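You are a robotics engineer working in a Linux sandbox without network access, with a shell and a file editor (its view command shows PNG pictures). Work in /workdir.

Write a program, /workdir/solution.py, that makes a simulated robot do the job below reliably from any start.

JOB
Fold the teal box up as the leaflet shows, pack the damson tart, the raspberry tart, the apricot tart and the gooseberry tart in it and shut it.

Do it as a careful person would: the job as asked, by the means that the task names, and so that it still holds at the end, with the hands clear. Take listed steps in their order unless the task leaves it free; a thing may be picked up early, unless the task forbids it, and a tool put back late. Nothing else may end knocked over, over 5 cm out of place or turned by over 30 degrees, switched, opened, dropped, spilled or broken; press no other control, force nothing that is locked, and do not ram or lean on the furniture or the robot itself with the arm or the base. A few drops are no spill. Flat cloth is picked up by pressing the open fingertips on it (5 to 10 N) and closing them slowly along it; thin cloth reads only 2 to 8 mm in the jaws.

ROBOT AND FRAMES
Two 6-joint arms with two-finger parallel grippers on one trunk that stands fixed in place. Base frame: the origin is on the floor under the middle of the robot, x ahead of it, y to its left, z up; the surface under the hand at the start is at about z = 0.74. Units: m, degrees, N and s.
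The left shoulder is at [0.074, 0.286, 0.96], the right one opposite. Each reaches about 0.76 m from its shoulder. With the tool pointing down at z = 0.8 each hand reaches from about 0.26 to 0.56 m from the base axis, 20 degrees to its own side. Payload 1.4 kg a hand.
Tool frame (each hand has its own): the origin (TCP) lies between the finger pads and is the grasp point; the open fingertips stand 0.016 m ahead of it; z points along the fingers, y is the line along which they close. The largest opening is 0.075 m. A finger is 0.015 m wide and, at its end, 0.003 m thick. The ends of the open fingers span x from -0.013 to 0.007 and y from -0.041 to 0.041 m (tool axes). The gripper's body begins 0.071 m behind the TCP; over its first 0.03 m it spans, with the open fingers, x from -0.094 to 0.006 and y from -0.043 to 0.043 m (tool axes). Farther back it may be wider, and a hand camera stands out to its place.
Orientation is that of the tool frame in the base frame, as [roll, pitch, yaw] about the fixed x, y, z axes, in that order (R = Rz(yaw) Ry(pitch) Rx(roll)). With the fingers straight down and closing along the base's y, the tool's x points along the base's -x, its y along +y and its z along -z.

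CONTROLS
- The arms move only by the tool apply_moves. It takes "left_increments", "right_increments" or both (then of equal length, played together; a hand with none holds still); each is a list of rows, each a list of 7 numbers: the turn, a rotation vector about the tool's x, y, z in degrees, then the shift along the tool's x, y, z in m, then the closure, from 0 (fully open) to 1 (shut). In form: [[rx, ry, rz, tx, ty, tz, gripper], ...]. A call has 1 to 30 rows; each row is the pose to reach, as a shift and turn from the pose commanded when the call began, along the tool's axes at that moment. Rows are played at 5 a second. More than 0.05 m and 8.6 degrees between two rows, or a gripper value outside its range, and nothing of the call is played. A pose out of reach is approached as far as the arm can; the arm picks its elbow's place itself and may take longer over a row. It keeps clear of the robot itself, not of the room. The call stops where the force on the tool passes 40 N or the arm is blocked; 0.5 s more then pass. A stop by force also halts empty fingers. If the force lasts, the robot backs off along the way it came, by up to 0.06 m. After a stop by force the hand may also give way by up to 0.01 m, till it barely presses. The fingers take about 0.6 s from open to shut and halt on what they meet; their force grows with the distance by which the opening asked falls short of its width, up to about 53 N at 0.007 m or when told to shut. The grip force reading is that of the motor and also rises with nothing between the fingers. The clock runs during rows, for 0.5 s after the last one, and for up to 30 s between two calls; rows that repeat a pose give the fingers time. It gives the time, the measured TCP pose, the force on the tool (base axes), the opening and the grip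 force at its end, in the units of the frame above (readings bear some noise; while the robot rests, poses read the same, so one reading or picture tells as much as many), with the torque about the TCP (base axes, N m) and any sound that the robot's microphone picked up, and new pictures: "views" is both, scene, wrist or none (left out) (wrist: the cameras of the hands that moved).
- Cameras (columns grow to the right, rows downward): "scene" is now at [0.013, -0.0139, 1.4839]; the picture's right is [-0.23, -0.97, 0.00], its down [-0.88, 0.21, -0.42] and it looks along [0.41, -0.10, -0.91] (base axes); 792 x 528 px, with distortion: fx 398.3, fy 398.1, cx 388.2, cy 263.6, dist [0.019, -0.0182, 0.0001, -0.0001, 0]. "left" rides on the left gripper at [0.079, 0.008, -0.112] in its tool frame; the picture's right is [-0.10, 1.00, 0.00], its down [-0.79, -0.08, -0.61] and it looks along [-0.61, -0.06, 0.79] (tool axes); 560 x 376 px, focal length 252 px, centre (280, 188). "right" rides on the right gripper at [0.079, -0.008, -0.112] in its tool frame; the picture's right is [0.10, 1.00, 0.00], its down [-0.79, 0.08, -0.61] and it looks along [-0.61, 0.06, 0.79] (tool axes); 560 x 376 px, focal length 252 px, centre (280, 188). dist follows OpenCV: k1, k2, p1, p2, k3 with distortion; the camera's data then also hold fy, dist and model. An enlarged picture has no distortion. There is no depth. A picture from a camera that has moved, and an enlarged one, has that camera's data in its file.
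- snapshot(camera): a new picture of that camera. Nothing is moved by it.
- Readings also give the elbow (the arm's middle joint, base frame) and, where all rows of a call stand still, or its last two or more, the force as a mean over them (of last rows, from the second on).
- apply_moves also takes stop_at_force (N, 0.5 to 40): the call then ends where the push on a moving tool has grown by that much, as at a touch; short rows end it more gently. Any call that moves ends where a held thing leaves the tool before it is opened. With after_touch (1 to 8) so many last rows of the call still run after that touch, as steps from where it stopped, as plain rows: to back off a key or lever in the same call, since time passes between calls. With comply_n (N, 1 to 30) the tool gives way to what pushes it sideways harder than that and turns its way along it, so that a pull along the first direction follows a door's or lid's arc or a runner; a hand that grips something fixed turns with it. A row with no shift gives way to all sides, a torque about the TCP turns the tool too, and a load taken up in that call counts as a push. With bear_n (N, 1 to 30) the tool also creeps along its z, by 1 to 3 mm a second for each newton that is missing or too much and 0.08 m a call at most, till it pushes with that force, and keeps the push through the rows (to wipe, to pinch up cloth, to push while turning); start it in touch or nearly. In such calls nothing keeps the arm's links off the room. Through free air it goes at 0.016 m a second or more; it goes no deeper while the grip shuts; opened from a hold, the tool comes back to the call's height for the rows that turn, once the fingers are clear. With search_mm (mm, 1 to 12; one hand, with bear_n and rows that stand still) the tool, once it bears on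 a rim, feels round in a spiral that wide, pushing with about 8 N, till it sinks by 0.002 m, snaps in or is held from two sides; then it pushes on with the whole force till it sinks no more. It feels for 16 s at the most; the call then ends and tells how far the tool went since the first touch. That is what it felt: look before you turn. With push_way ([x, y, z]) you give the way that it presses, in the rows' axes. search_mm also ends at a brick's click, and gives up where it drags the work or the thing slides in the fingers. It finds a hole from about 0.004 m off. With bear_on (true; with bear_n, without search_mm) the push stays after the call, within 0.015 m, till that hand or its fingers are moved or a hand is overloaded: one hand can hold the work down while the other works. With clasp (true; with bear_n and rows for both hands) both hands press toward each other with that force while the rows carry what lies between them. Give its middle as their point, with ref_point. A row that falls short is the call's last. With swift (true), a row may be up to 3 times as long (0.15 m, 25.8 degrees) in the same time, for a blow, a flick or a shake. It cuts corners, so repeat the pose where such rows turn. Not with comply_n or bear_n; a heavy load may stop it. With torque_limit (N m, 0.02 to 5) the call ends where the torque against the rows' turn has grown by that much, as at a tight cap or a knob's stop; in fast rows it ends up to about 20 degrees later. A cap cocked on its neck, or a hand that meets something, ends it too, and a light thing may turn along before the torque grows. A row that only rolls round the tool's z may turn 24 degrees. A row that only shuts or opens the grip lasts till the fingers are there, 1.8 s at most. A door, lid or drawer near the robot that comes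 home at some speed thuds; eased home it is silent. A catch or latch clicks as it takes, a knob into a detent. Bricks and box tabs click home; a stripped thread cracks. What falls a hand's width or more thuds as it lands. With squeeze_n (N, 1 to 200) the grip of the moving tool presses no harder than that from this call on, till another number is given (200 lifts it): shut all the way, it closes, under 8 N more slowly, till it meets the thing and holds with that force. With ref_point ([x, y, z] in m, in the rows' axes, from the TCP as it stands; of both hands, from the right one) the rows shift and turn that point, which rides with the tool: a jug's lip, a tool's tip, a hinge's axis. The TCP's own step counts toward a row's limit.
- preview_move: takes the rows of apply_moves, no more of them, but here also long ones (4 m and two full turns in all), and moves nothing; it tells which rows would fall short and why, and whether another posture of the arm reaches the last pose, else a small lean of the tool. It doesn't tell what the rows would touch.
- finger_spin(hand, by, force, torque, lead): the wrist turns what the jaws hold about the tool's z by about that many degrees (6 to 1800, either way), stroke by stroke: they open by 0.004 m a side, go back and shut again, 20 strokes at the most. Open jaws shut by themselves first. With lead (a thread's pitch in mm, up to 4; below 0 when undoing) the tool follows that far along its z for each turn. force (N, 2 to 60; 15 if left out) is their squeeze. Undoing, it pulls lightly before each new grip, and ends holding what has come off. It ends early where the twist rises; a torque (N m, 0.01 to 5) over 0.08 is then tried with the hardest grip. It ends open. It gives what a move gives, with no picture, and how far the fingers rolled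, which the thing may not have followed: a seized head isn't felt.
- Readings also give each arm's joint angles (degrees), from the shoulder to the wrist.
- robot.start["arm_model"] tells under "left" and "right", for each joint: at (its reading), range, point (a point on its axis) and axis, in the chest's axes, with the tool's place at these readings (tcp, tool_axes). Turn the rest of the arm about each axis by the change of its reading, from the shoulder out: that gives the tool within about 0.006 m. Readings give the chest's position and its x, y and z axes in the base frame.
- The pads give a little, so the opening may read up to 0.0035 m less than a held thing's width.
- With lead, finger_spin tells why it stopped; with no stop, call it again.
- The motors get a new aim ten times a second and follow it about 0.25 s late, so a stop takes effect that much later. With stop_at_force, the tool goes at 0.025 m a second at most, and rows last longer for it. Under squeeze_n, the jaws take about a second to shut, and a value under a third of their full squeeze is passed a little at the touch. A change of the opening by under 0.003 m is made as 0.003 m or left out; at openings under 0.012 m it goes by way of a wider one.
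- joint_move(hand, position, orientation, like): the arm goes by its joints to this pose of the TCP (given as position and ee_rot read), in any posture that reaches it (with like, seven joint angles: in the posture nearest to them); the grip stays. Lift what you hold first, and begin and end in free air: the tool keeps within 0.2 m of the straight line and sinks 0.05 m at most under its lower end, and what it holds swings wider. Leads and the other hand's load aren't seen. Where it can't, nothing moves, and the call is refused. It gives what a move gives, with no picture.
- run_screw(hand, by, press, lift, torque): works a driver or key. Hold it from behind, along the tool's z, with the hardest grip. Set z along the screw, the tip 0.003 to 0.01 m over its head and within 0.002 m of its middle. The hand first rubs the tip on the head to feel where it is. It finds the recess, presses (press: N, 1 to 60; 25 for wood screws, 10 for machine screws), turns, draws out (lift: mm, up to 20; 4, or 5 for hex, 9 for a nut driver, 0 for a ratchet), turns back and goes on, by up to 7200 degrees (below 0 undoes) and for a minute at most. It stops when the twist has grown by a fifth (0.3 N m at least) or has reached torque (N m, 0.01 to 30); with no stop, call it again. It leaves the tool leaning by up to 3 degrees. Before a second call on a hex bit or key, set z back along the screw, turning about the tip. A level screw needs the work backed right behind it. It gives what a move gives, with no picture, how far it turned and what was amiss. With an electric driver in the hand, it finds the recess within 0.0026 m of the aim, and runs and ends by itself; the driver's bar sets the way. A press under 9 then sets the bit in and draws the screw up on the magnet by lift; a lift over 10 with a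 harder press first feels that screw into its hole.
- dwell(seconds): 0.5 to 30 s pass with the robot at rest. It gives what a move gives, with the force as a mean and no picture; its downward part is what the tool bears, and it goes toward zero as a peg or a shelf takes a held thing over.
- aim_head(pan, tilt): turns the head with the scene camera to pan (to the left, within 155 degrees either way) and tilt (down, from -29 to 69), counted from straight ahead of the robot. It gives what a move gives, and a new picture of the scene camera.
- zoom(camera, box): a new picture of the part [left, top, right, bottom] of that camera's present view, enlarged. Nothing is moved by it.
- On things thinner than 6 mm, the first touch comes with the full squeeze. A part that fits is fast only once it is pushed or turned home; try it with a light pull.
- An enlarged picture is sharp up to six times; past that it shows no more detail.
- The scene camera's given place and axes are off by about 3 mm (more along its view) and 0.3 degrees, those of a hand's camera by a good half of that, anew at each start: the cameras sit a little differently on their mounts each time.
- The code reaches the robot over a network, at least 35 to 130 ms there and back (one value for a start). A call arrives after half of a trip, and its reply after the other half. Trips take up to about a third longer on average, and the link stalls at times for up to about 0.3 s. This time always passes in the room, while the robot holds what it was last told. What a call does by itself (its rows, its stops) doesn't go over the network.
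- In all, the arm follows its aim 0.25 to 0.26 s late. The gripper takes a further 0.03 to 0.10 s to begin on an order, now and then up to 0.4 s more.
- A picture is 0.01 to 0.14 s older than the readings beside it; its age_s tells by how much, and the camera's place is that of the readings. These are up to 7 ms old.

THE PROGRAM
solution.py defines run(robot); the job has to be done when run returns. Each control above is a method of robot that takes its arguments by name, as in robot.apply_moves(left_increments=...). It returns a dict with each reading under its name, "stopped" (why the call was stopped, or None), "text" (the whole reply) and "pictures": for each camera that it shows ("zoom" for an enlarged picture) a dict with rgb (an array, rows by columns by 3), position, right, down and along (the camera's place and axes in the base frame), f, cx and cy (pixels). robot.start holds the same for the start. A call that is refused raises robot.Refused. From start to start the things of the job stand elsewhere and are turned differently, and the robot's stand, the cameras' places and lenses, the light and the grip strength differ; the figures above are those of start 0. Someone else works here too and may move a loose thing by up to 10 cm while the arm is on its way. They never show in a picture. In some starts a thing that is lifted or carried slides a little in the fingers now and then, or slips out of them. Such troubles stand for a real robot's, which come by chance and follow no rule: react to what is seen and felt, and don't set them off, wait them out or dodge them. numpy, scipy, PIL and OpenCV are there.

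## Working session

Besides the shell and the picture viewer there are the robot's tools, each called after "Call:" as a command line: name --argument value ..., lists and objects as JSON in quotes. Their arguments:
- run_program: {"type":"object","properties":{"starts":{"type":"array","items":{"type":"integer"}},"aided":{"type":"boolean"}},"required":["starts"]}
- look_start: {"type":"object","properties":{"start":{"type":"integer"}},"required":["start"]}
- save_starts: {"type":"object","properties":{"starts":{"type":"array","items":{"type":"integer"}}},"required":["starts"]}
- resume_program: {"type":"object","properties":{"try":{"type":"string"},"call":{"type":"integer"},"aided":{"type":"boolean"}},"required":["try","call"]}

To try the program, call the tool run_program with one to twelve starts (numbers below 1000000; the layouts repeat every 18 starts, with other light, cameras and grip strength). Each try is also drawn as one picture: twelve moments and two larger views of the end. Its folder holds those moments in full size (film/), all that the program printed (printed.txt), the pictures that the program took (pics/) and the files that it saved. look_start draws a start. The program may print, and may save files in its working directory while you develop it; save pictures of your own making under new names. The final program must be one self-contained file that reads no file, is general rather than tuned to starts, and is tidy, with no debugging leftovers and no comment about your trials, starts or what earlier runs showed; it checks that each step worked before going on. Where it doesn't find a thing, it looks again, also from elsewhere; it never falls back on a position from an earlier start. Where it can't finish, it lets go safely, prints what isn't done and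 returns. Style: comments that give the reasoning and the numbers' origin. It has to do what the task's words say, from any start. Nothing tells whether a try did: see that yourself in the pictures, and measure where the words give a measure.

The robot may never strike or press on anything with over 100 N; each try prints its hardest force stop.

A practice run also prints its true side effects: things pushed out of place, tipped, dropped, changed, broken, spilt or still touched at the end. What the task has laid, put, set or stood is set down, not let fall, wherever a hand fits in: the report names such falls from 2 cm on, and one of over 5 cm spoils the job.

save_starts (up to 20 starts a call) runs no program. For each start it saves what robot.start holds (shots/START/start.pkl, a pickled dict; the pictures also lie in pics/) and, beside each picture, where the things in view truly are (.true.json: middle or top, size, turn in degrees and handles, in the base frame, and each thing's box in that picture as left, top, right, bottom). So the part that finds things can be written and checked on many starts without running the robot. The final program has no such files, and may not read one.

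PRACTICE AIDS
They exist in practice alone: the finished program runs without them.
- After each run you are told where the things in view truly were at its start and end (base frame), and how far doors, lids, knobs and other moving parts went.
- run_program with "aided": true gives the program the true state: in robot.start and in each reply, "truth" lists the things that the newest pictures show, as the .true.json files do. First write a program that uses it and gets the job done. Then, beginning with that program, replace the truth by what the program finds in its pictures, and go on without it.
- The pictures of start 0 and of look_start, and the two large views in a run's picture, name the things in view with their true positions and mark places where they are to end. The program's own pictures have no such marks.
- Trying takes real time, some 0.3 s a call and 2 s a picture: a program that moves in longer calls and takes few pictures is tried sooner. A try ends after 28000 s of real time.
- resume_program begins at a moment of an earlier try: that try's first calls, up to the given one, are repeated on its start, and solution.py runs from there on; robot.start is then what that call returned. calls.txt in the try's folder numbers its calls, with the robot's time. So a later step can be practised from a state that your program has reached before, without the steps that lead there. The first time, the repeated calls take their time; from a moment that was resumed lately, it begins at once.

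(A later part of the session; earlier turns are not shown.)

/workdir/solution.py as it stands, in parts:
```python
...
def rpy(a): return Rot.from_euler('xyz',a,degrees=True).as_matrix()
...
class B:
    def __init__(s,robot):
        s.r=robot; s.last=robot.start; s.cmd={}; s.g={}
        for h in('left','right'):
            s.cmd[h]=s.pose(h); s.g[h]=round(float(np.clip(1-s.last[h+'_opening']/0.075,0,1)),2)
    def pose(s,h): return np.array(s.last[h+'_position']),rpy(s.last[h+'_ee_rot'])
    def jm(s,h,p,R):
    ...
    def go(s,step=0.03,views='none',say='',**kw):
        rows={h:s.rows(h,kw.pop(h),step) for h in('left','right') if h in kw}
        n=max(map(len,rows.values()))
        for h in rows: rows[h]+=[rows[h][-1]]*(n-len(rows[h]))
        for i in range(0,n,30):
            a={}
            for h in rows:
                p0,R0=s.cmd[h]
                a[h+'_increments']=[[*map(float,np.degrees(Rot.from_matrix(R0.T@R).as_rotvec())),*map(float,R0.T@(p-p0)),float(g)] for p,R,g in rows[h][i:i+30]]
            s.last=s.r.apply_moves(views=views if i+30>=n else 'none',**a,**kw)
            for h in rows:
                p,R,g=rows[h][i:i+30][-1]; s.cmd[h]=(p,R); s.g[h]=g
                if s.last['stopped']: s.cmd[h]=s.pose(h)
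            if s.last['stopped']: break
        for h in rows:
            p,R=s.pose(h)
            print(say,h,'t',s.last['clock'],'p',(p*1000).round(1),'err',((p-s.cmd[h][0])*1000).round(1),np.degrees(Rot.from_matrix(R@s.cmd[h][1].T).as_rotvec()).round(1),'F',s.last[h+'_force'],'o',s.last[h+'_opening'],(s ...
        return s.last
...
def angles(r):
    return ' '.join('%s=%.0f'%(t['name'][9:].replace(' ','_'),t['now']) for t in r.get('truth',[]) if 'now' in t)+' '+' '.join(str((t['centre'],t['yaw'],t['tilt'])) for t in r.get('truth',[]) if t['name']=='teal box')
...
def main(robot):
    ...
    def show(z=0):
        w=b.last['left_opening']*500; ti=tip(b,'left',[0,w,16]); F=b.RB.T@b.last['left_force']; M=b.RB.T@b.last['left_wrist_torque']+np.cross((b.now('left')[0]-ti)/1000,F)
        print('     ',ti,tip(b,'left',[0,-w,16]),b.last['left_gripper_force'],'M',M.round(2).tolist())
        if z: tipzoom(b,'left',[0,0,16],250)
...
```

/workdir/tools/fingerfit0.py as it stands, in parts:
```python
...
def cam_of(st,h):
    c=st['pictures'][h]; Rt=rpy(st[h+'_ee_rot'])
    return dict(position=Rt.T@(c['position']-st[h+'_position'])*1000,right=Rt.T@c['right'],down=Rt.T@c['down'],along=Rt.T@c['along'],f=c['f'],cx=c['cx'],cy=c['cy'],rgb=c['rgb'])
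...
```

View /tmp/a.png

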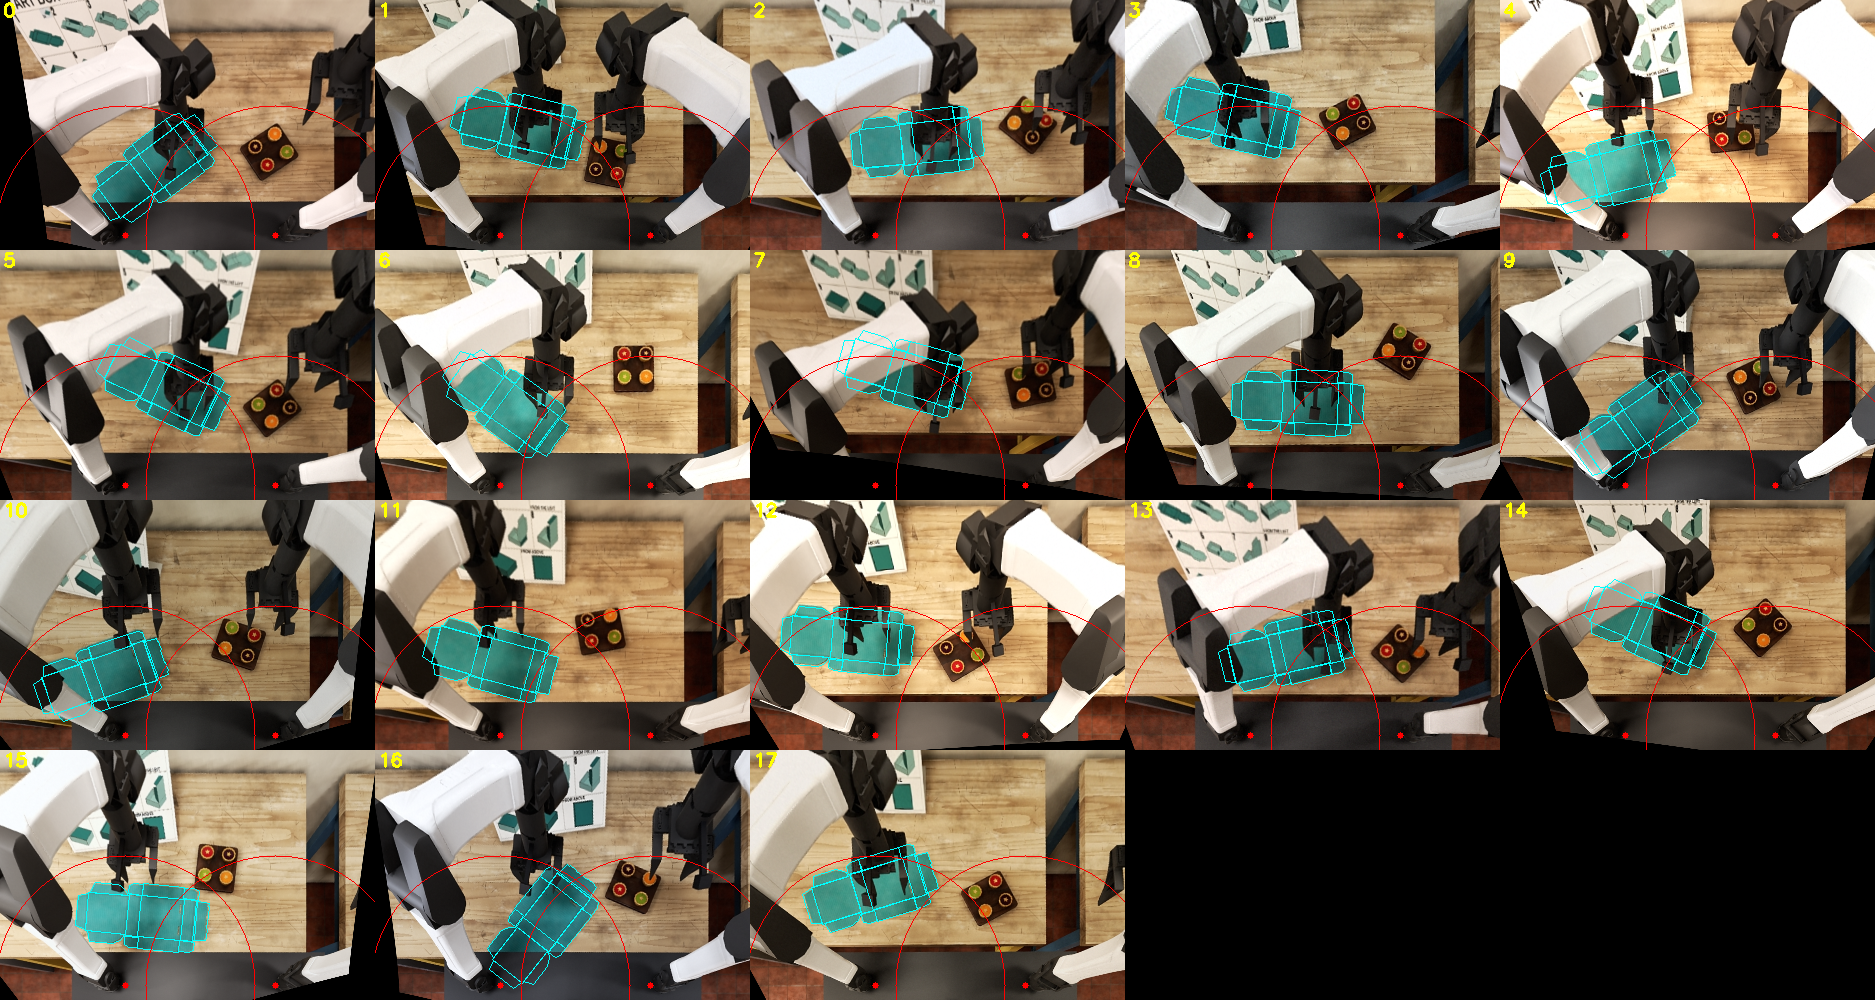

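```bash
cd /workdir
cat > core.py <<'E'
import cv2
import numpy as np
from scipy.optimize import least_squares
from scipy.spatial.transform import Rotation

# Lengths are in mm, angles in degrees and forces in N, except at the robot's interface.
EX, EY, EZ = np.eye(3)


class Failed(Exception):
    """A step that could not be brought off."""


def vec(*v):
    return np.array(v, float)


def unit(v):
    return np.asarray(v, float) / np.linalg.norm(v)


def sin(a):
    return np.sin(np.radians(a))


def cos(a):
    return np.cos(np.radians(a))


def atan2(y, x):
    return np.degrees(np.arctan2(y, x))


def wrap(a):
    return (a + 180) % 360 - 180


def turn(rotvec):
    return Rotation.from_rotvec(np.radians(rotvec)).as_matrix()


def rotvec(R):
    return np.degrees(Rotation.from_matrix(R).as_rotvec())


def axes(z, x):
    """The orientation whose z is as given and whose x is as near to the given one as can be."""
    z = unit(z)
    x = unit(np.asarray(x, float) - z * np.dot(x, z))
    return np.stack([x, np.cross(z, x), z], 1)


class Frame:
    """A place and an orientation."""

    def __init__(self, p=(0, 0, 0), R=np.eye(3)):
        self.p, self.R = np.array(p, float), R

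    def __call__(self, points):
        return np.asarray(points, float) @ self.R.T + self.p

    def __mul__(self, other):
        return Frame(self(other.p), self.R @ other.R)

    def __add__(self, shift):
        return Frame(self.p + shift, self.R)

    def local(self, points):
        return (np.asarray(points, float) - self.p) @ self.R

    def inverse(self):
        return Frame(-self.p @ self.R, self.R.T)

    def toward(self, other, t):
        return Frame(self.p + t * (other.p - self.p), self.R @ turn(t * rotvec(self.R.T @ other.R)))

    @property
    def yaw(self):
        return atan2(self.R[1, 0], self.R[0, 0])


def level(x, y, z, yaw):
    return Frame((x, y, z), turn(yaw * EZ))


def placed(point, R, tool_point):
    """The tool's pose that has orientation R and one of its points at a given place."""
    return Frame(np.asarray(point, float) - R @ np.asarray(tool_point, float), R)


# ---------------------------------------------------------------- arms

# Link lengths and joint ranges follow from robot.start["arm_model"]. The joints are base yaw,
# shoulder, elbow, wrist pitch, wrist yaw and roll.
UPPER_ARM, FOREARM, ELBOW_BEND, WRIST_LINK = 264.0, 252.3, 13.76, 74.0
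WRIST_TO_TCP = vec(44.0, 0, 166.3)
JOINT_LOW, JOINT_HIGH = vec(-148, -88, 2, -88, 2, -118), vec(173, 118, 175, 88, 178, 118)
# N mm a radian, from how far each joint gives under a known push, the links' own flex included.
JOINT_STIFFNESS = vec(160, 250, 250, 21.5, 11.7, 10.8) * 1000
FULL_OPENING = 75.0
TIP = vec(0, 0, 16)


def fingertip(side, opening):
    """The middle of one finger's end, on the pad's side, in tool axes."""
    return TIP + EY * side * opening / 2


def forward(side, q):
    """The tool's pose at joint angles q, with a point on each joint's axis and that axis."""
    out = vec(cos(-side * q[0]), sin(-side * q[0]), 0)
    across = np.cross(EZ, out)

    def rising(angle):
        return cos(angle) * out + sin(angle) * EZ

    foot = vec(60, 300 * side, 960)
    shoulder = foot + 20 * out
    elbow = shoulder + UPPER_ARM * rising(90 - q[1])
    pitch = elbow + FOREARM * rising(90 - q[1] - q[2] + ELBOW_BEND)
    link = rising(90 - q[1] - q[2] - q[3])
    wrist = pitch + WRIST_LINK * link
    z = link * cos(q[4] - 90) + across * side * sin(q[4] - 90)
    x = rising(-q[1] - q[2] - q[3])
    x = x * cos(q[5]) - side * np.cross(z, x) * sin(q[5])
    R = np.stack([x, np.cross(z, x), z], 1)
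    return (Frame(wrist + R @ WRIST_TO_TCP, R), np.array([foot, shoulder, elbow, pitch, wrist, wrist]),
            np.array([-side * EZ, across, across, across, side * np.cross(link, across), -side * z]))


def inverse(side, tool):
    """The joint angles for a pose (elbow up), or None where the arm is too short or too long."""
    wrist = tool.p - tool.R @ WRIST_TO_TCP - vec(60, 300 * side, 960)
    yaw = atan2(wrist[1], wrist[0])
    out, across = vec(cos(yaw), sin(yaw), 0), vec(-sin(yaw), cos(yaw), 0)
    x, z = tool.R[:, 0], tool.R[:, 2]
    dip = atan2(-z[2], z @ out)
    r, h = wrist @ out - WRIST_LINK * cos(dip) - 20, wrist[2] + WRIST_LINK * sin(dip)
    span = np.hypot(r, h)
    if not 50 < span < UPPER_ARM + FOREARM - 2:
        return None
    upper = atan2(h, r) + np.degrees(np.arccos((UPPER_ARM ** 2 + span ** 2 - FOREARM ** 2) / (2 * UPPER_ARM * span)))
    fore = atan2(h - UPPER_ARM * sin(upper), r - UPPER_ARM * cos(upper))
    under = -sin(dip) * out - cos(dip) * EZ
    return vec(-side * yaw, 90 - upper, upper - fore + ELBOW_BEND, dip + fore - ELBOW_BEND,
               90 + side * np.degrees(np.arcsin(np.clip(z @ across, -1, 1))),
               -side * atan2(np.cross(under, x) @ z, under @ x))


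class Way:
    """A point of a path: the tool's true pose, the opening, and the force that a point of the tool exerts."""

    def __init__(self, tool, opening=None, force=(0, 0, 0), at=TIP):
        self.tool, self.opening = tool, opening
        self.force, self.at = np.array(force, float), np.array(at, float)

    def toward(self, other, t):
        return Way(self.tool.toward(other.tool, t), self.opening + t * (other.opening - self.opening),
                   self.force + t * (other.force - self.force), self.at + t * (other.at - self.at))


class Arm:
    """One arm: what its readings truly mean, and what it has been told last."""

    def __init__(self, name, reply):
        self.name, self.side = name, 1 if name == "left" else -1
        self.error = np.zeros(12)  # offsets of the six joints, of the arm's foot and of the tool
        self.take(reply)
        self.settle()

    def take(self, reply):
        turned = Rotation.from_euler("xyz", reply[self.name + "_ee_rot"], degrees=True).as_matrix()
        self.read = Frame(vec(*reply[self.name + "_position"]) * 1000, turned)
        self.q = np.delete(vec(*reply[self.name + "_joint angles"]), 2)
        fine = inverse(self.side, self.read)  # the pose is given more finely than the angles
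        if fine is not None and np.abs(fine - self.q).max() < 3:
            self.q = fine
        self.opening = reply[self.name + "_opening"] * 1000
        self.grip = reply[self.name + "_gripper_force"]
        self.force = vec(*reply[self.name + "_force"])

    def settle(self):
        """Go on from where the arm stands, as the robot does after a stop."""
        self.told = self.read
        self.way = Way(self.tool, self.way.opening if hasattr(self, "way") else self.opening)

    def true(self, q, error=None):
        error = self.error if error is None else error
        tool = forward(self.side, q + error[:6])[0]
        return tool + (error[6:9] + tool.R @ error[9:])

    @property
    def tool(self):
        return self.true(self.q)

    def joints(self, way):
        """The angles to command. The joints are springs, so a force is got by aiming beyond the pose."""
        q = inverse(self.side, way.tool + -(self.error[6:9] + way.tool.R @ self.error[9:]))
        if q is None:
            return None
        if way.force.any():
            tool, points, directions = forward(self.side, q)
            torque = (directions * np.cross(tool(way.at) - points, way.force)).sum(1)
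            q = q + np.degrees(torque / JOINT_STIFFNESS)
        return q - self.error[:6]

    def margin(self, ways):
        """The least room, in degrees, to a joint's stop or to the straight elbow along a path."""
        room = 90.0
        for way in ways:
            q = self.joints(way)
            if q is None:
                return -90.0
            room = min(room, (q - JOINT_LOW).min(), (JOINT_HIGH - q).min(), (q[2] - ELBOW_BEND - 12) / 2)
        return room

    def rows(self, ways, step):
        """The path cut into rows of at most step mm; a repeated way is a row that stands still."""
        rows, last = [], self.way
        for way in ways:
            way = Way(way.tool, last.opening if way.opening is None else way.opening, way.force, way.at)
            ends = [self.joints(last), self.joints(way)]
            if ends[0] is None or ends[1] is None:
                raise Failed("a pose is out of the %s arm's reach" % self.name)
            a, b = (forward(self.side, q)[0] for q in ends)
            # Three mm count as a degree; the robot takes 8.6 degrees a row at the most.
            count = max(np.linalg.norm(b.p - a.p) / step, np.linalg.norm(rotvec(a.R.T @ b.R)) / min(7, step / 3), 1)
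            count = int(np.ceil(count - 1e-6))
            rows += [last.toward(way, (i + 1) / count) for i in range(count)]
            last = way
        return rows


class Rig:
    """The robot, moved along paths of true poses."""

    def __init__(self, robot):
        self.robot, self.reply = robot, robot.start
        self.left, self.right = Arm("left", robot.start), Arm("right", robot.start)
        self.clicks = 0

    def take(self, reply):
        self.reply = reply
        self.left.take(reply)
        self.right.take(reply)
        self.clicks += reply["text"].lower().count("click")

    def move(self, arm, ways, step=25, **options):
        """Play a path at step mm a row (a fifth of a second). Tells why it stopped, if it did."""
        rows = arm.rows(ways, step)
        for first in range(0, len(rows), 30):
            increments = []
            for way in rows[first:first + 30]:
                q = arm.joints(way)
                if q is None:
                    raise Failed("a pose is out of the %s arm's reach" % arm.name)
                told = forward(arm.side, q)[0]
                change = arm.told.inverse() * told
                closure = np.clip(1 - way.opening / FULL_OPENING, 0, 1)
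                increments.append([float(v) for v in (*rotvec(change.R), *change.p / 1000, closure)])
            self.take(self.robot.apply_moves(**{arm.name + "_increments": increments}, views="none", **options))
            arm.told, arm.way = told, way
            if self.reply["stopped"]:
                arm.settle()
                return self.reply["stopped"]
        return None

    def jaws(self, arm, opening, rows=3, **options):
        way = Way(arm.way.tool, opening, arm.way.force, arm.way.at)
        return self.move(arm, [way] * rows, **options)

    def travel(self, arm, tool, height, opening=None):
        """Up until the fingertips are at a height, across by the joints, and down to a pose."""
        def lifted(pose):
            for rise in np.arange(max(height - pose(TIP)[2], 0), -10, -10):
                if arm.margin([Way(pose + max(rise, 0) * EZ)]) > 2:
                    return pose + max(rise, 0) * EZ
            return pose

        start, end = lifted(arm.way.tool), lifted(tool)
        a, b = arm.joints(Way(start)), arm.joints(Way(end))
        if a is None or b is None:
            raise Failed("a pose is out of the %s arm's reach" % arm.name)
        count = int(np.abs((b - a) * vec(1.5, 1.5, 1.5, 1, 1, 1)).max() / 6) + 1
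        ways = [Way(start)]
        for t in np.arange(1, count + 1) / count:
            pose = arm.true(a + t * (b - a))
            sag = start(TIP)[2] + t * (end(TIP)[2] - start(TIP)[2]) - pose(TIP)[2]
            raised = Way(pose + max(sag, 0) * EZ, opening)
            ways.append(raised if arm.margin([raised]) > 0 else Way(pose, opening))
        if self.move(arm, ways + [Way(tool, opening)], step=40):
            raise Failed("the %s arm met something on its way" % arm.name)
E
cat > dev.py <<'E'


# ---------------------------------------------------------------- practice only
np.set_printoptions(precision=1, suppress=True, linewidth=200)
ERR = {'left': np.array([0.6,0.3,-0.21,2.55,1.52,0.86,10.39,1.54,-4.08,0.3,0.3,-6.4]),
       'right': np.array([1.54,-0.03,-0.29,-2.75,5.31,2.06,-11.3,1.69,-3.01,1.5,0.6,-3.8])}
NAMES = {'left side':'sideL','right side':'sideR','left front ear':'fearL','right front ear':'fearR','left back ear':'bearL','right back ear':'bearR',
         'front wall':'front','wall top':'top','inner wall':'inner','back wall':'back','lid':'lid','lid flap':'flap','left lid wing':'wingL','right lid wing':'wingR'}
def truth(job):
    """box pose and angles from the aid"""
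    T = {t['name'][9:]: t for t in job.rig.reply.get('truth', []) if t['name'].startswith('teal box')}
    for k, n in NAMES.items():
        if k in T: job.angles[n] = T[k]['now']
    F = panel_frames(job.angles); A, B = [], []
    for k, n in list(NAMES.items()) + [('', 'base')]:
        if k in T and n in MID: A.append(F[n](MID[n])[:2]); B.append(np.array(T[k]['centre'][:2]) * 1000)
    if len(A) < 3: return
    A, B = np.array(A), np.array(B); a, b = A - A.mean(0), B - B.mean(0)
    yaw = atan2((a[:,0]*b[:,1]-a[:,1]*b[:,0]).sum(), (a*b).sum()); c = B.mean(0) - turn(yaw*EZ)[:2,:2] @ A.mean(0)
    job.box = level(*c, 740, yaw); job.tilt = T.get('', {}).get('tilt', 0)
MID = {'base':(0,0,0),'sideL':(-105.6,0,0),'sideR':(105.6,0,0),'fearL':(-106,-112.7,0),'fearR':(106,-112.7,0),'bearL':(-106,110.7,0),'bearR':(106,110.7,0),
       'front':(0,-110.7,0),'top':(0,-138.1,0),'back':(0,110.8,0),'lid':(0,216.5,0),'flap':(0,317.5,0)}
def state(job, say=''):
    old = job.box, dict(job.angles); truth(job)
    s = '%s t%.0f box %.1f %.1f y%.1f t%.0f | ' % (say, job.rig.reply['clock'], *job.box.p[:2], job.box.yaw, job.tilt) + ' '.join('%s=%.0f' % kv for kv in job.angles.items() if abs(kv[1]) > 1.5 and (say == 'END' or abs(kv[1] - SHOWN.get(kv[0], 0)) > 0.9))
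    SHOWN.update(job.angles); box = job.box; job.box, job.angles = old[0], old[1]
    return s, box
SHOWN = {}
def trace(job):
    move = job.rig.move
    def traced(arm, ways, *a, **k):
        stop = move(arm, ways, *a, **k)
        if VERBOSE[0]:
            import sys
            f = sys._getframe(1); f = f.f_back if f.f_code.co_name in ('jaws', 'travel') else f
            s, box = state(job, '%s:%s' % (f.f_code.co_name, arm.name[0]))
            w = arm.way; at = box.local(arm.tool(w.at)); e = at - box.local(w.tool(w.at))
            print(s, '| at', at, 'e', e, 'F', (arm.force @ box.R).round(), 'o%.1f g%.0f' % (arm.opening, arm.grip), (stop or '')[:60], 'CLICK' if 'click' in job.rig.reply['text'].lower() else '')
        return stop
    job.rig.move = traced
VERBOSE = [1]
def setup(robot):
    job = Job(robot); job.box = level(435, 58.3, 740, 5.62); job.tilt = 0
    for arm in (job.rig.left, job.rig.right): arm.error = ERR[arm.name]; arm.settle()
    job.look = lambda *a, **k: truth(job)
    truth(job); trace(job); return job
def snap(job, P, w=300, cam='scene'):
    c = job.rig.robot.snapshot(camera=cam)['pictures'][cam] if cam != 'scene' or 'cam' not in SHOWN_CAM else SHOWN_CAM['cam']
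    if cam != 'scene': return
    SHOWN_CAM['cam'] = c; d = job.box(P) / 1000 - c['position']; u = c['cx'] + c['f'] * (d @ c['right']) / (d @ c['along']); v = c['cy'] + c['f'] * (d @ c['down']) / (d @ c['along'])
    u = np.clip(u, w/2, 792-w/2); v = np.clip(v, w/3, 528-w/3)
    job.rig.robot.zoom(camera='scene', box=[int(u-w/2), int(v-w/3), int(u+w/2), int(v+w/3)])
SHOWN_CAM = {}
def run(robot):
    import traceback
    job = setup(robot)
    try: main(job)
    except Exception: print(traceback.format_exc()[-900:])
    print(state(job, 'END')[0]); print('\n' * 1500)
E
cat > model.py <<'E'


# ---------------------------------------------------------------- the box

# The blank's outline, measured in enlarged pictures. Its frame lies on the table under the middle of
# the base: x to the right side, y to the lid. The card is 3 mm thick and folds about its middle.
CARD = 3.0
SIDE_CREASE, SIDE_EDGE = 81.5, 129.7
EAR_CREASE, END_CREASE = 83.2, 86.6
TOP_CREASE, INNER_CREASE, INNER_EDGE = 134.8, 141.4, 186.8
LID_CREASE, FLAP_CREASE, FLAP_EDGE = 135.0, 298.0, 337.0
WING_CREASE, WING_EDGE = 76.8, 117.0
WALL = SIDE_EDGE - SIDE_CREASE
SPRING_BACK = 16.0  # a crease comes back by about this much from the farthest that it was bent


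def both_halves(half):
    return half + [(-x, y) for x, y in half[::-1]]


def make_panels():
    """name: (the panel that it hangs on, a point of the crease, its axis, the outline anticlockwise)"""
    panels = {"base": (None, None, None, both_halves([(SIDE_CREASE, -END_CREASE), (SIDE_CREASE, END_CREASE)]))}
    panels["front"] = ("base", (0, -END_CREASE), (-1, 0),
                       both_halves([(83, -TOP_CREASE), (83, -92), (SIDE_CREASE, -END_CREASE)]))
    panels["top"] = ("front", (0, -TOP_CREASE), (-1, 0), both_halves([(79, -INNER_CREASE), (79, -TOP_CREASE)]))
    panels["inner"] = ("top", (0, -INNER_CREASE), (-1, 0), both_halves(
        [(26.5, -INNER_EDGE), (28.5, -189.8), (61, -189.8), (63, -INNER_EDGE), (76, -INNER_EDGE), (79, -INNER_CREASE)]))
    panels["back"] = ("base", (0, END_CREASE), (1, 0), both_halves([(SIDE_CREASE, END_CREASE), (SIDE_CREASE, LID_CREASE)]))
    panels["lid"] = ("back", (0, LID_CREASE), (1, 0), both_halves([(77.7, LID_CREASE), (77.7, FLAP_CREASE)]))
    panels["flap"] = ("lid", (0, FLAP_CREASE), (1, 0), both_halves([(72.5, FLAP_CREASE), (61, FLAP_EDGE)]))
    for tag, s in (("R", 1), ("L", -1)):
        def sided(outline):
            return [(s * x, y) for x, y in outline[::s]]

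        panels["side" + tag] = ("base", (s * SIDE_CREASE, 0), (0, -s), sided(
            [(SIDE_CREASE, -EAR_CREASE), (SIDE_EDGE, -EAR_CREASE), (SIDE_EDGE, EAR_CREASE), (SIDE_CREASE, EAR_CREASE)]))
        panels["fear" + tag] = ("side" + tag, (0, -EAR_CREASE), (-1, 0), sided(
            [(84.2, -142.3), (117.8, -142.3), (127.7, -122.5), (127.7, -EAR_CREASE), (84.2, -EAR_CREASE)]))
        panels["bear" + tag] = ("side" + tag, (0, EAR_CREASE), (1, 0), sided(
            [(84.5, EAR_CREASE), (127.7, EAR_CREASE), (127.7, 118.5), (117.8, 138.2), (84.5, 138.2)]))
        panels["wing" + tag] = ("lid", (s * WING_CREASE, 0), (0, -s), sided(
            [(WING_CREASE, 141.3), (85, 142.5), (93, 146.5), (102, 155.5), (110, 168.5), (WING_EDGE, 185),
             (WING_EDGE, 275), (WING_CREASE, 290)]))
    return panels


PANELS = make_panels()


def panel_frames(angles):
    """For each panel, the way from the flat blank (z = 0 in the card's middle) to the box's frame."""
    frames = {}
    for name, (parent, point, axis, _) in PANELS.items():
        if parent is None:
            frames[name] = Frame((0, 0, CARD / 2))
        else:
            R, crease = turn(vec(*axis, 0) * angles.get(name, 0.0)), vec(*point, 0)
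            frames[name] = frames[parent] * Frame(crease - R @ crease, R)
    return frames
E
cat > steps.py <<'E'


# ---------------------------------------------------------------- folding

class Pinch:
    """Raising a panel that lies on the table, with one hand.

    One finger presses on the card inside the crease, the other squeezes the panel's edge, and the hand
    rolls about the first. The forces stay within the hand, so neither the light blank nor the soft arm
    has to take them. In the crease's frame x points inward and z up.
    """
    PRESS = 26.0    # at a friction of 0.6 the inner finger then bears the squeeze
    SQUEEZE = 18.0  # the crease yields at 6 N on the edge, which friction gives from 11 N on

    def __init__(self, crease, length, side):
        self.crease, self.length, self.side = crease, length, side  # side: the inner finger's, along tool y
        self.upright = axes(-EZ, side * EY)

    def way(self, roll, inset, width, opening=None, press=0.0, lift=0.0):
        at = fingertip(self.side, width)
        tool = self.crease * placed((inset, 0, CARD + lift), turn(roll * EY) @ self.upright, at)
        return Way(tool, width if opening is None else opening, -press * EZ, at)

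    def corner(self, angle):
        """How far out and how far over the card's top the lower corner of the panel's edge is."""
        return (self.length * cos(angle) + CARD / 2 * sin(angle),
                self.length * sin(angle) - CARD / 2 * (1 + cos(angle)))

    def stroke(self, start, end):
        """The inner finger's place, and roll and opening from one angle to another with the edge not sliding."""
        out, up = self.corner(start)
        inset = min(FULL_OPENING - 6 - out, 30)
        first = -3.0 if start < 12 else 0.0  # the outer fingertip has to reach the table beside a flat edge
        on_pad = max(up * cos(first) - (inset + out) * sin(first), 0)
        path = []
        for angle in np.linspace(start, end, 8):
            out, up = self.corner(angle)
            width = np.sqrt((inset + out) ** 2 + up ** 2 - on_pad ** 2)
            path.append((atan2(up, inset + out) - atan2(on_pad, width), width))
        return inset, [(first, path[0][1])] + path[1:]


class Job:
    def __init__(self, robot):
        self.rig = Rig(robot)
        self.box, self.angles = None, {name: 0.0 for name in PANELS if name != "base"}

    def pinch_stroke(self, pinch, start, end):
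        rig, arm = self.rig, self.rig.left
        inset, path = pinch.stroke(start, end)
        roll, width = path[0]
        rig.move(arm, [pinch.way(roll, inset, FULL_OPENING, lift=10)], step=20)
        rig.move(arm, [pinch.way(roll, inset, FULL_OPENING, lift=-1), pinch.way(roll, inset, FULL_OPENING, press=8)], step=4)
        rig.move(arm, [pinch.way(roll, inset, width, width - 2, press=8)] * 3, step=4, squeeze_n=pinch.SQUEEZE)
        rig.move(arm, [pinch.way(roll, inset, width, width - 2, press=pinch.PRESS)], step=5)
        arm.way.opening = 0.0
        rig.jaws(arm, 0, rows=2)
        for part in (path[1:4], path[4:6], path[6:]):
            rig.move(arm, [pinch.way(r, inset, w, 0, pinch.PRESS) for r, w in part], step=6)
        roll, width = path[-1]
        held = arm.opening > width - 5
        arm.way.opening = width
        rig.move(arm, [pinch.way(roll, inset, FULL_OPENING, press=8)] * 2, step=8)
        rig.move(arm, [pinch.way(roll, inset, FULL_OPENING, lift=-1), pinch.way(roll / 2, inset, FULL_OPENING, lift=10)], step=10)
        return held

    def pinch_upright(self, pinch, start, end):
        rig, arm = self.rig, self.rig.left
        inset, roll = 6, end - 90
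        wide = min(FULL_OPENING, inset + pinch.corner(start)[0] + 10)
        rig.move(arm, [pinch.way(0, inset, wide, lift=10)], step=20)
        rig.move(arm, [pinch.way(0, inset, wide, lift=-1), pinch.way(0, inset, wide, press=18)], step=4, squeeze_n=30)
        shut = (inset + CARD / 2 * sin(roll)) * cos(roll) + CARD / 2
        for t in (0.3, 0.6, 1):
            rig.move(arm, [pinch.way(roll * t, inset, wide + t * (shut - wide), press=18)] * 2, step=4)
        rig.jaws(arm, 0)
        arm.way.opening = shut
        rig.move(arm, [pinch.way(0, inset, shut + 10, press=8), pinch.way(0, inset + 8, 30, lift=-1)], step=6)
        rig.move(arm, [pinch.way(0, inset + 8, 30, lift=70)])
E
cat > tools/build.sh <<'E'
cat core.py model.py steps.py dev.py exp.py > solution.py && python3 tools/dry.py $1
E
cat > tools/dry.py <<'E'
import sys,io,contextlib,numpy as np
from scipy.spatial.transform import Rotation as Rot
G={}; exec(open('solution.py').read(),G)
F=G['Frame']; rpy=lambda a:Rot.from_euler('xyz',a,degrees=True).as_matrix()
class Fake:
    def __init__(s):
        s.T={'left':F([150,550,1000.],rpy([180,0,-140])),'right':F([200,-500,1000.],rpy([180,0,140]))}; s.o={'left':.075,'right':.075}; s.t=0; s.start=s.rep()
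    def rep(s,st=None):
        d={'clock':s.t,'stopped':st,'text':'','truth':[],'pictures':{c:dict(position=np.array([0,0,1.5]),right=np.array([0,-1,0]),down=np.array([-1,0,0]),along=np.array([0,0,-1]),f=400,cx=396,cy=264) for c in('scene','left','right')}}
        for h,T in s.T.items():
            q=G['inverse'](1 if h=='left' else -1,T)
            d.update({h+'_position':(T.p/1000).tolist(),h+'_ee_rot':Rot.from_matrix(T.R).as_euler('xyz',degrees=True),h+'_opening':s.o[h],h+'_force':[0,0,0],h+'_gripper_force':0,h+'_joint angles':np.insert(q,2,0)})
        return d
    def apply_moves(s,**k):
        for h in s.T:
            if h+'_increments' in k:
                last=s.T[h]; worst=90
                for r in k[h+'_increments']:
                    T=s.T[h]*F(np.array(r[3:6])*1000,G['turn'](r[:3])); q=G['inverse'](1 if h=='left' else -1,T)
                    if np.linalg.norm(T.p-last.p)>50 or np.linalg.norm(G['rotvec'](last.R.T@T.R))>8.6: print('#ROW too long')
                    m=-99 if q is None else min((q-G['JOINT_LOW']).min(),(G['JOINT_HIGH']-q).min()); last=T; s.t+=.2
                    if m<worst: worst,wq=m,q
                if worst<2: print('#MARGIN',h,round(worst,1),wq)
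                s.T[h]=T; s.o[h]=.075*(1-r[6]); s.t+=.6
        return s.rep()
    def __getattr__(s,n): return lambda **k:s.rep()
o=io.StringIO()
with contextlib.redirect_stdout(o): G['run'](Fake())
t=o.getvalue().strip()
print(t if len(sys.argv)>1 else '\n'.join(l for l in t.split('\n') if l.startswith(('#','END')))+(t[t.find('Traceback'):] if 'Traceback' in t else t[-700:] if 'File "' in t else ''))
E
cat > exp.py <<'E'
def main(job):
    rig=job.rig; arm=rig.left
    def pin(): job.look(); return Pinch(job.box*level(-SIDE_CREASE,60,0,0),WALL,1)
    rig.travel(arm,pin().way(-3,20,75,lift=40).tool,850)
    for end in (32,58):
        p=pin(); print(job.pinch_stroke(p,job.angles['sideL'],end))
    p=pin(); job.pinch_upright(p,job.angles['sideL'],106)
E
sh tools/build.sh
```

```text
END t50 box 435.0 58.3 y5.6 t0 |
```

```bash
cd /workdir && ls -la
```

```text
total 120
drwxr-xr-x  7 agent agent  4096 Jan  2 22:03 .
drwxr-xr-x 22 root  root   4096 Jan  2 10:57 ..
-rw-r--r--  1 agent agent 11509 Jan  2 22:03 core.py
-rw-r--r--  1 agent agent  3755 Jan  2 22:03 dev.py
-rw-r--r--  1 agent agent   335 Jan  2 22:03 exp.py
-rw-r--r--  1 agent agent   766 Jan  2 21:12 exp0.py
-rw-r--r--  1 agent agent  1127 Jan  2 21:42 exp_lift.py
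-rw-r--r--  1 agent agent  5115 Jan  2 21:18 lib0.py
-rw-r--r--  1 agent agent  3981 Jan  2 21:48 lib1.py
-rw-r--r--  1 agent agent  3949 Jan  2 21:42 log.pkl
-rw-r--r--  1 agent agent  3205 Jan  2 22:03 model.py
drwxr-xr-x  2 agent agent  4096 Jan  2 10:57 pics
drwxr-xr-x 29 agent agent  4096 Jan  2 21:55 runs
drwxr-xr-x 20 agent agent  4096 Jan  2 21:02 shots
-rw-r--r--  1 agent agent 23014 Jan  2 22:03 solution.py
drwxr-xr-x  3 agent agent  4096 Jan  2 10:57 start0
-rw-r--r--  1 agent agent  4210 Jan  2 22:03 steps.py
drwxr-xr-x  2 agent agent  4096 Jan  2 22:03 tools
-rw-r--r--  1 agent agent  2905 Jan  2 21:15 vis.py
```

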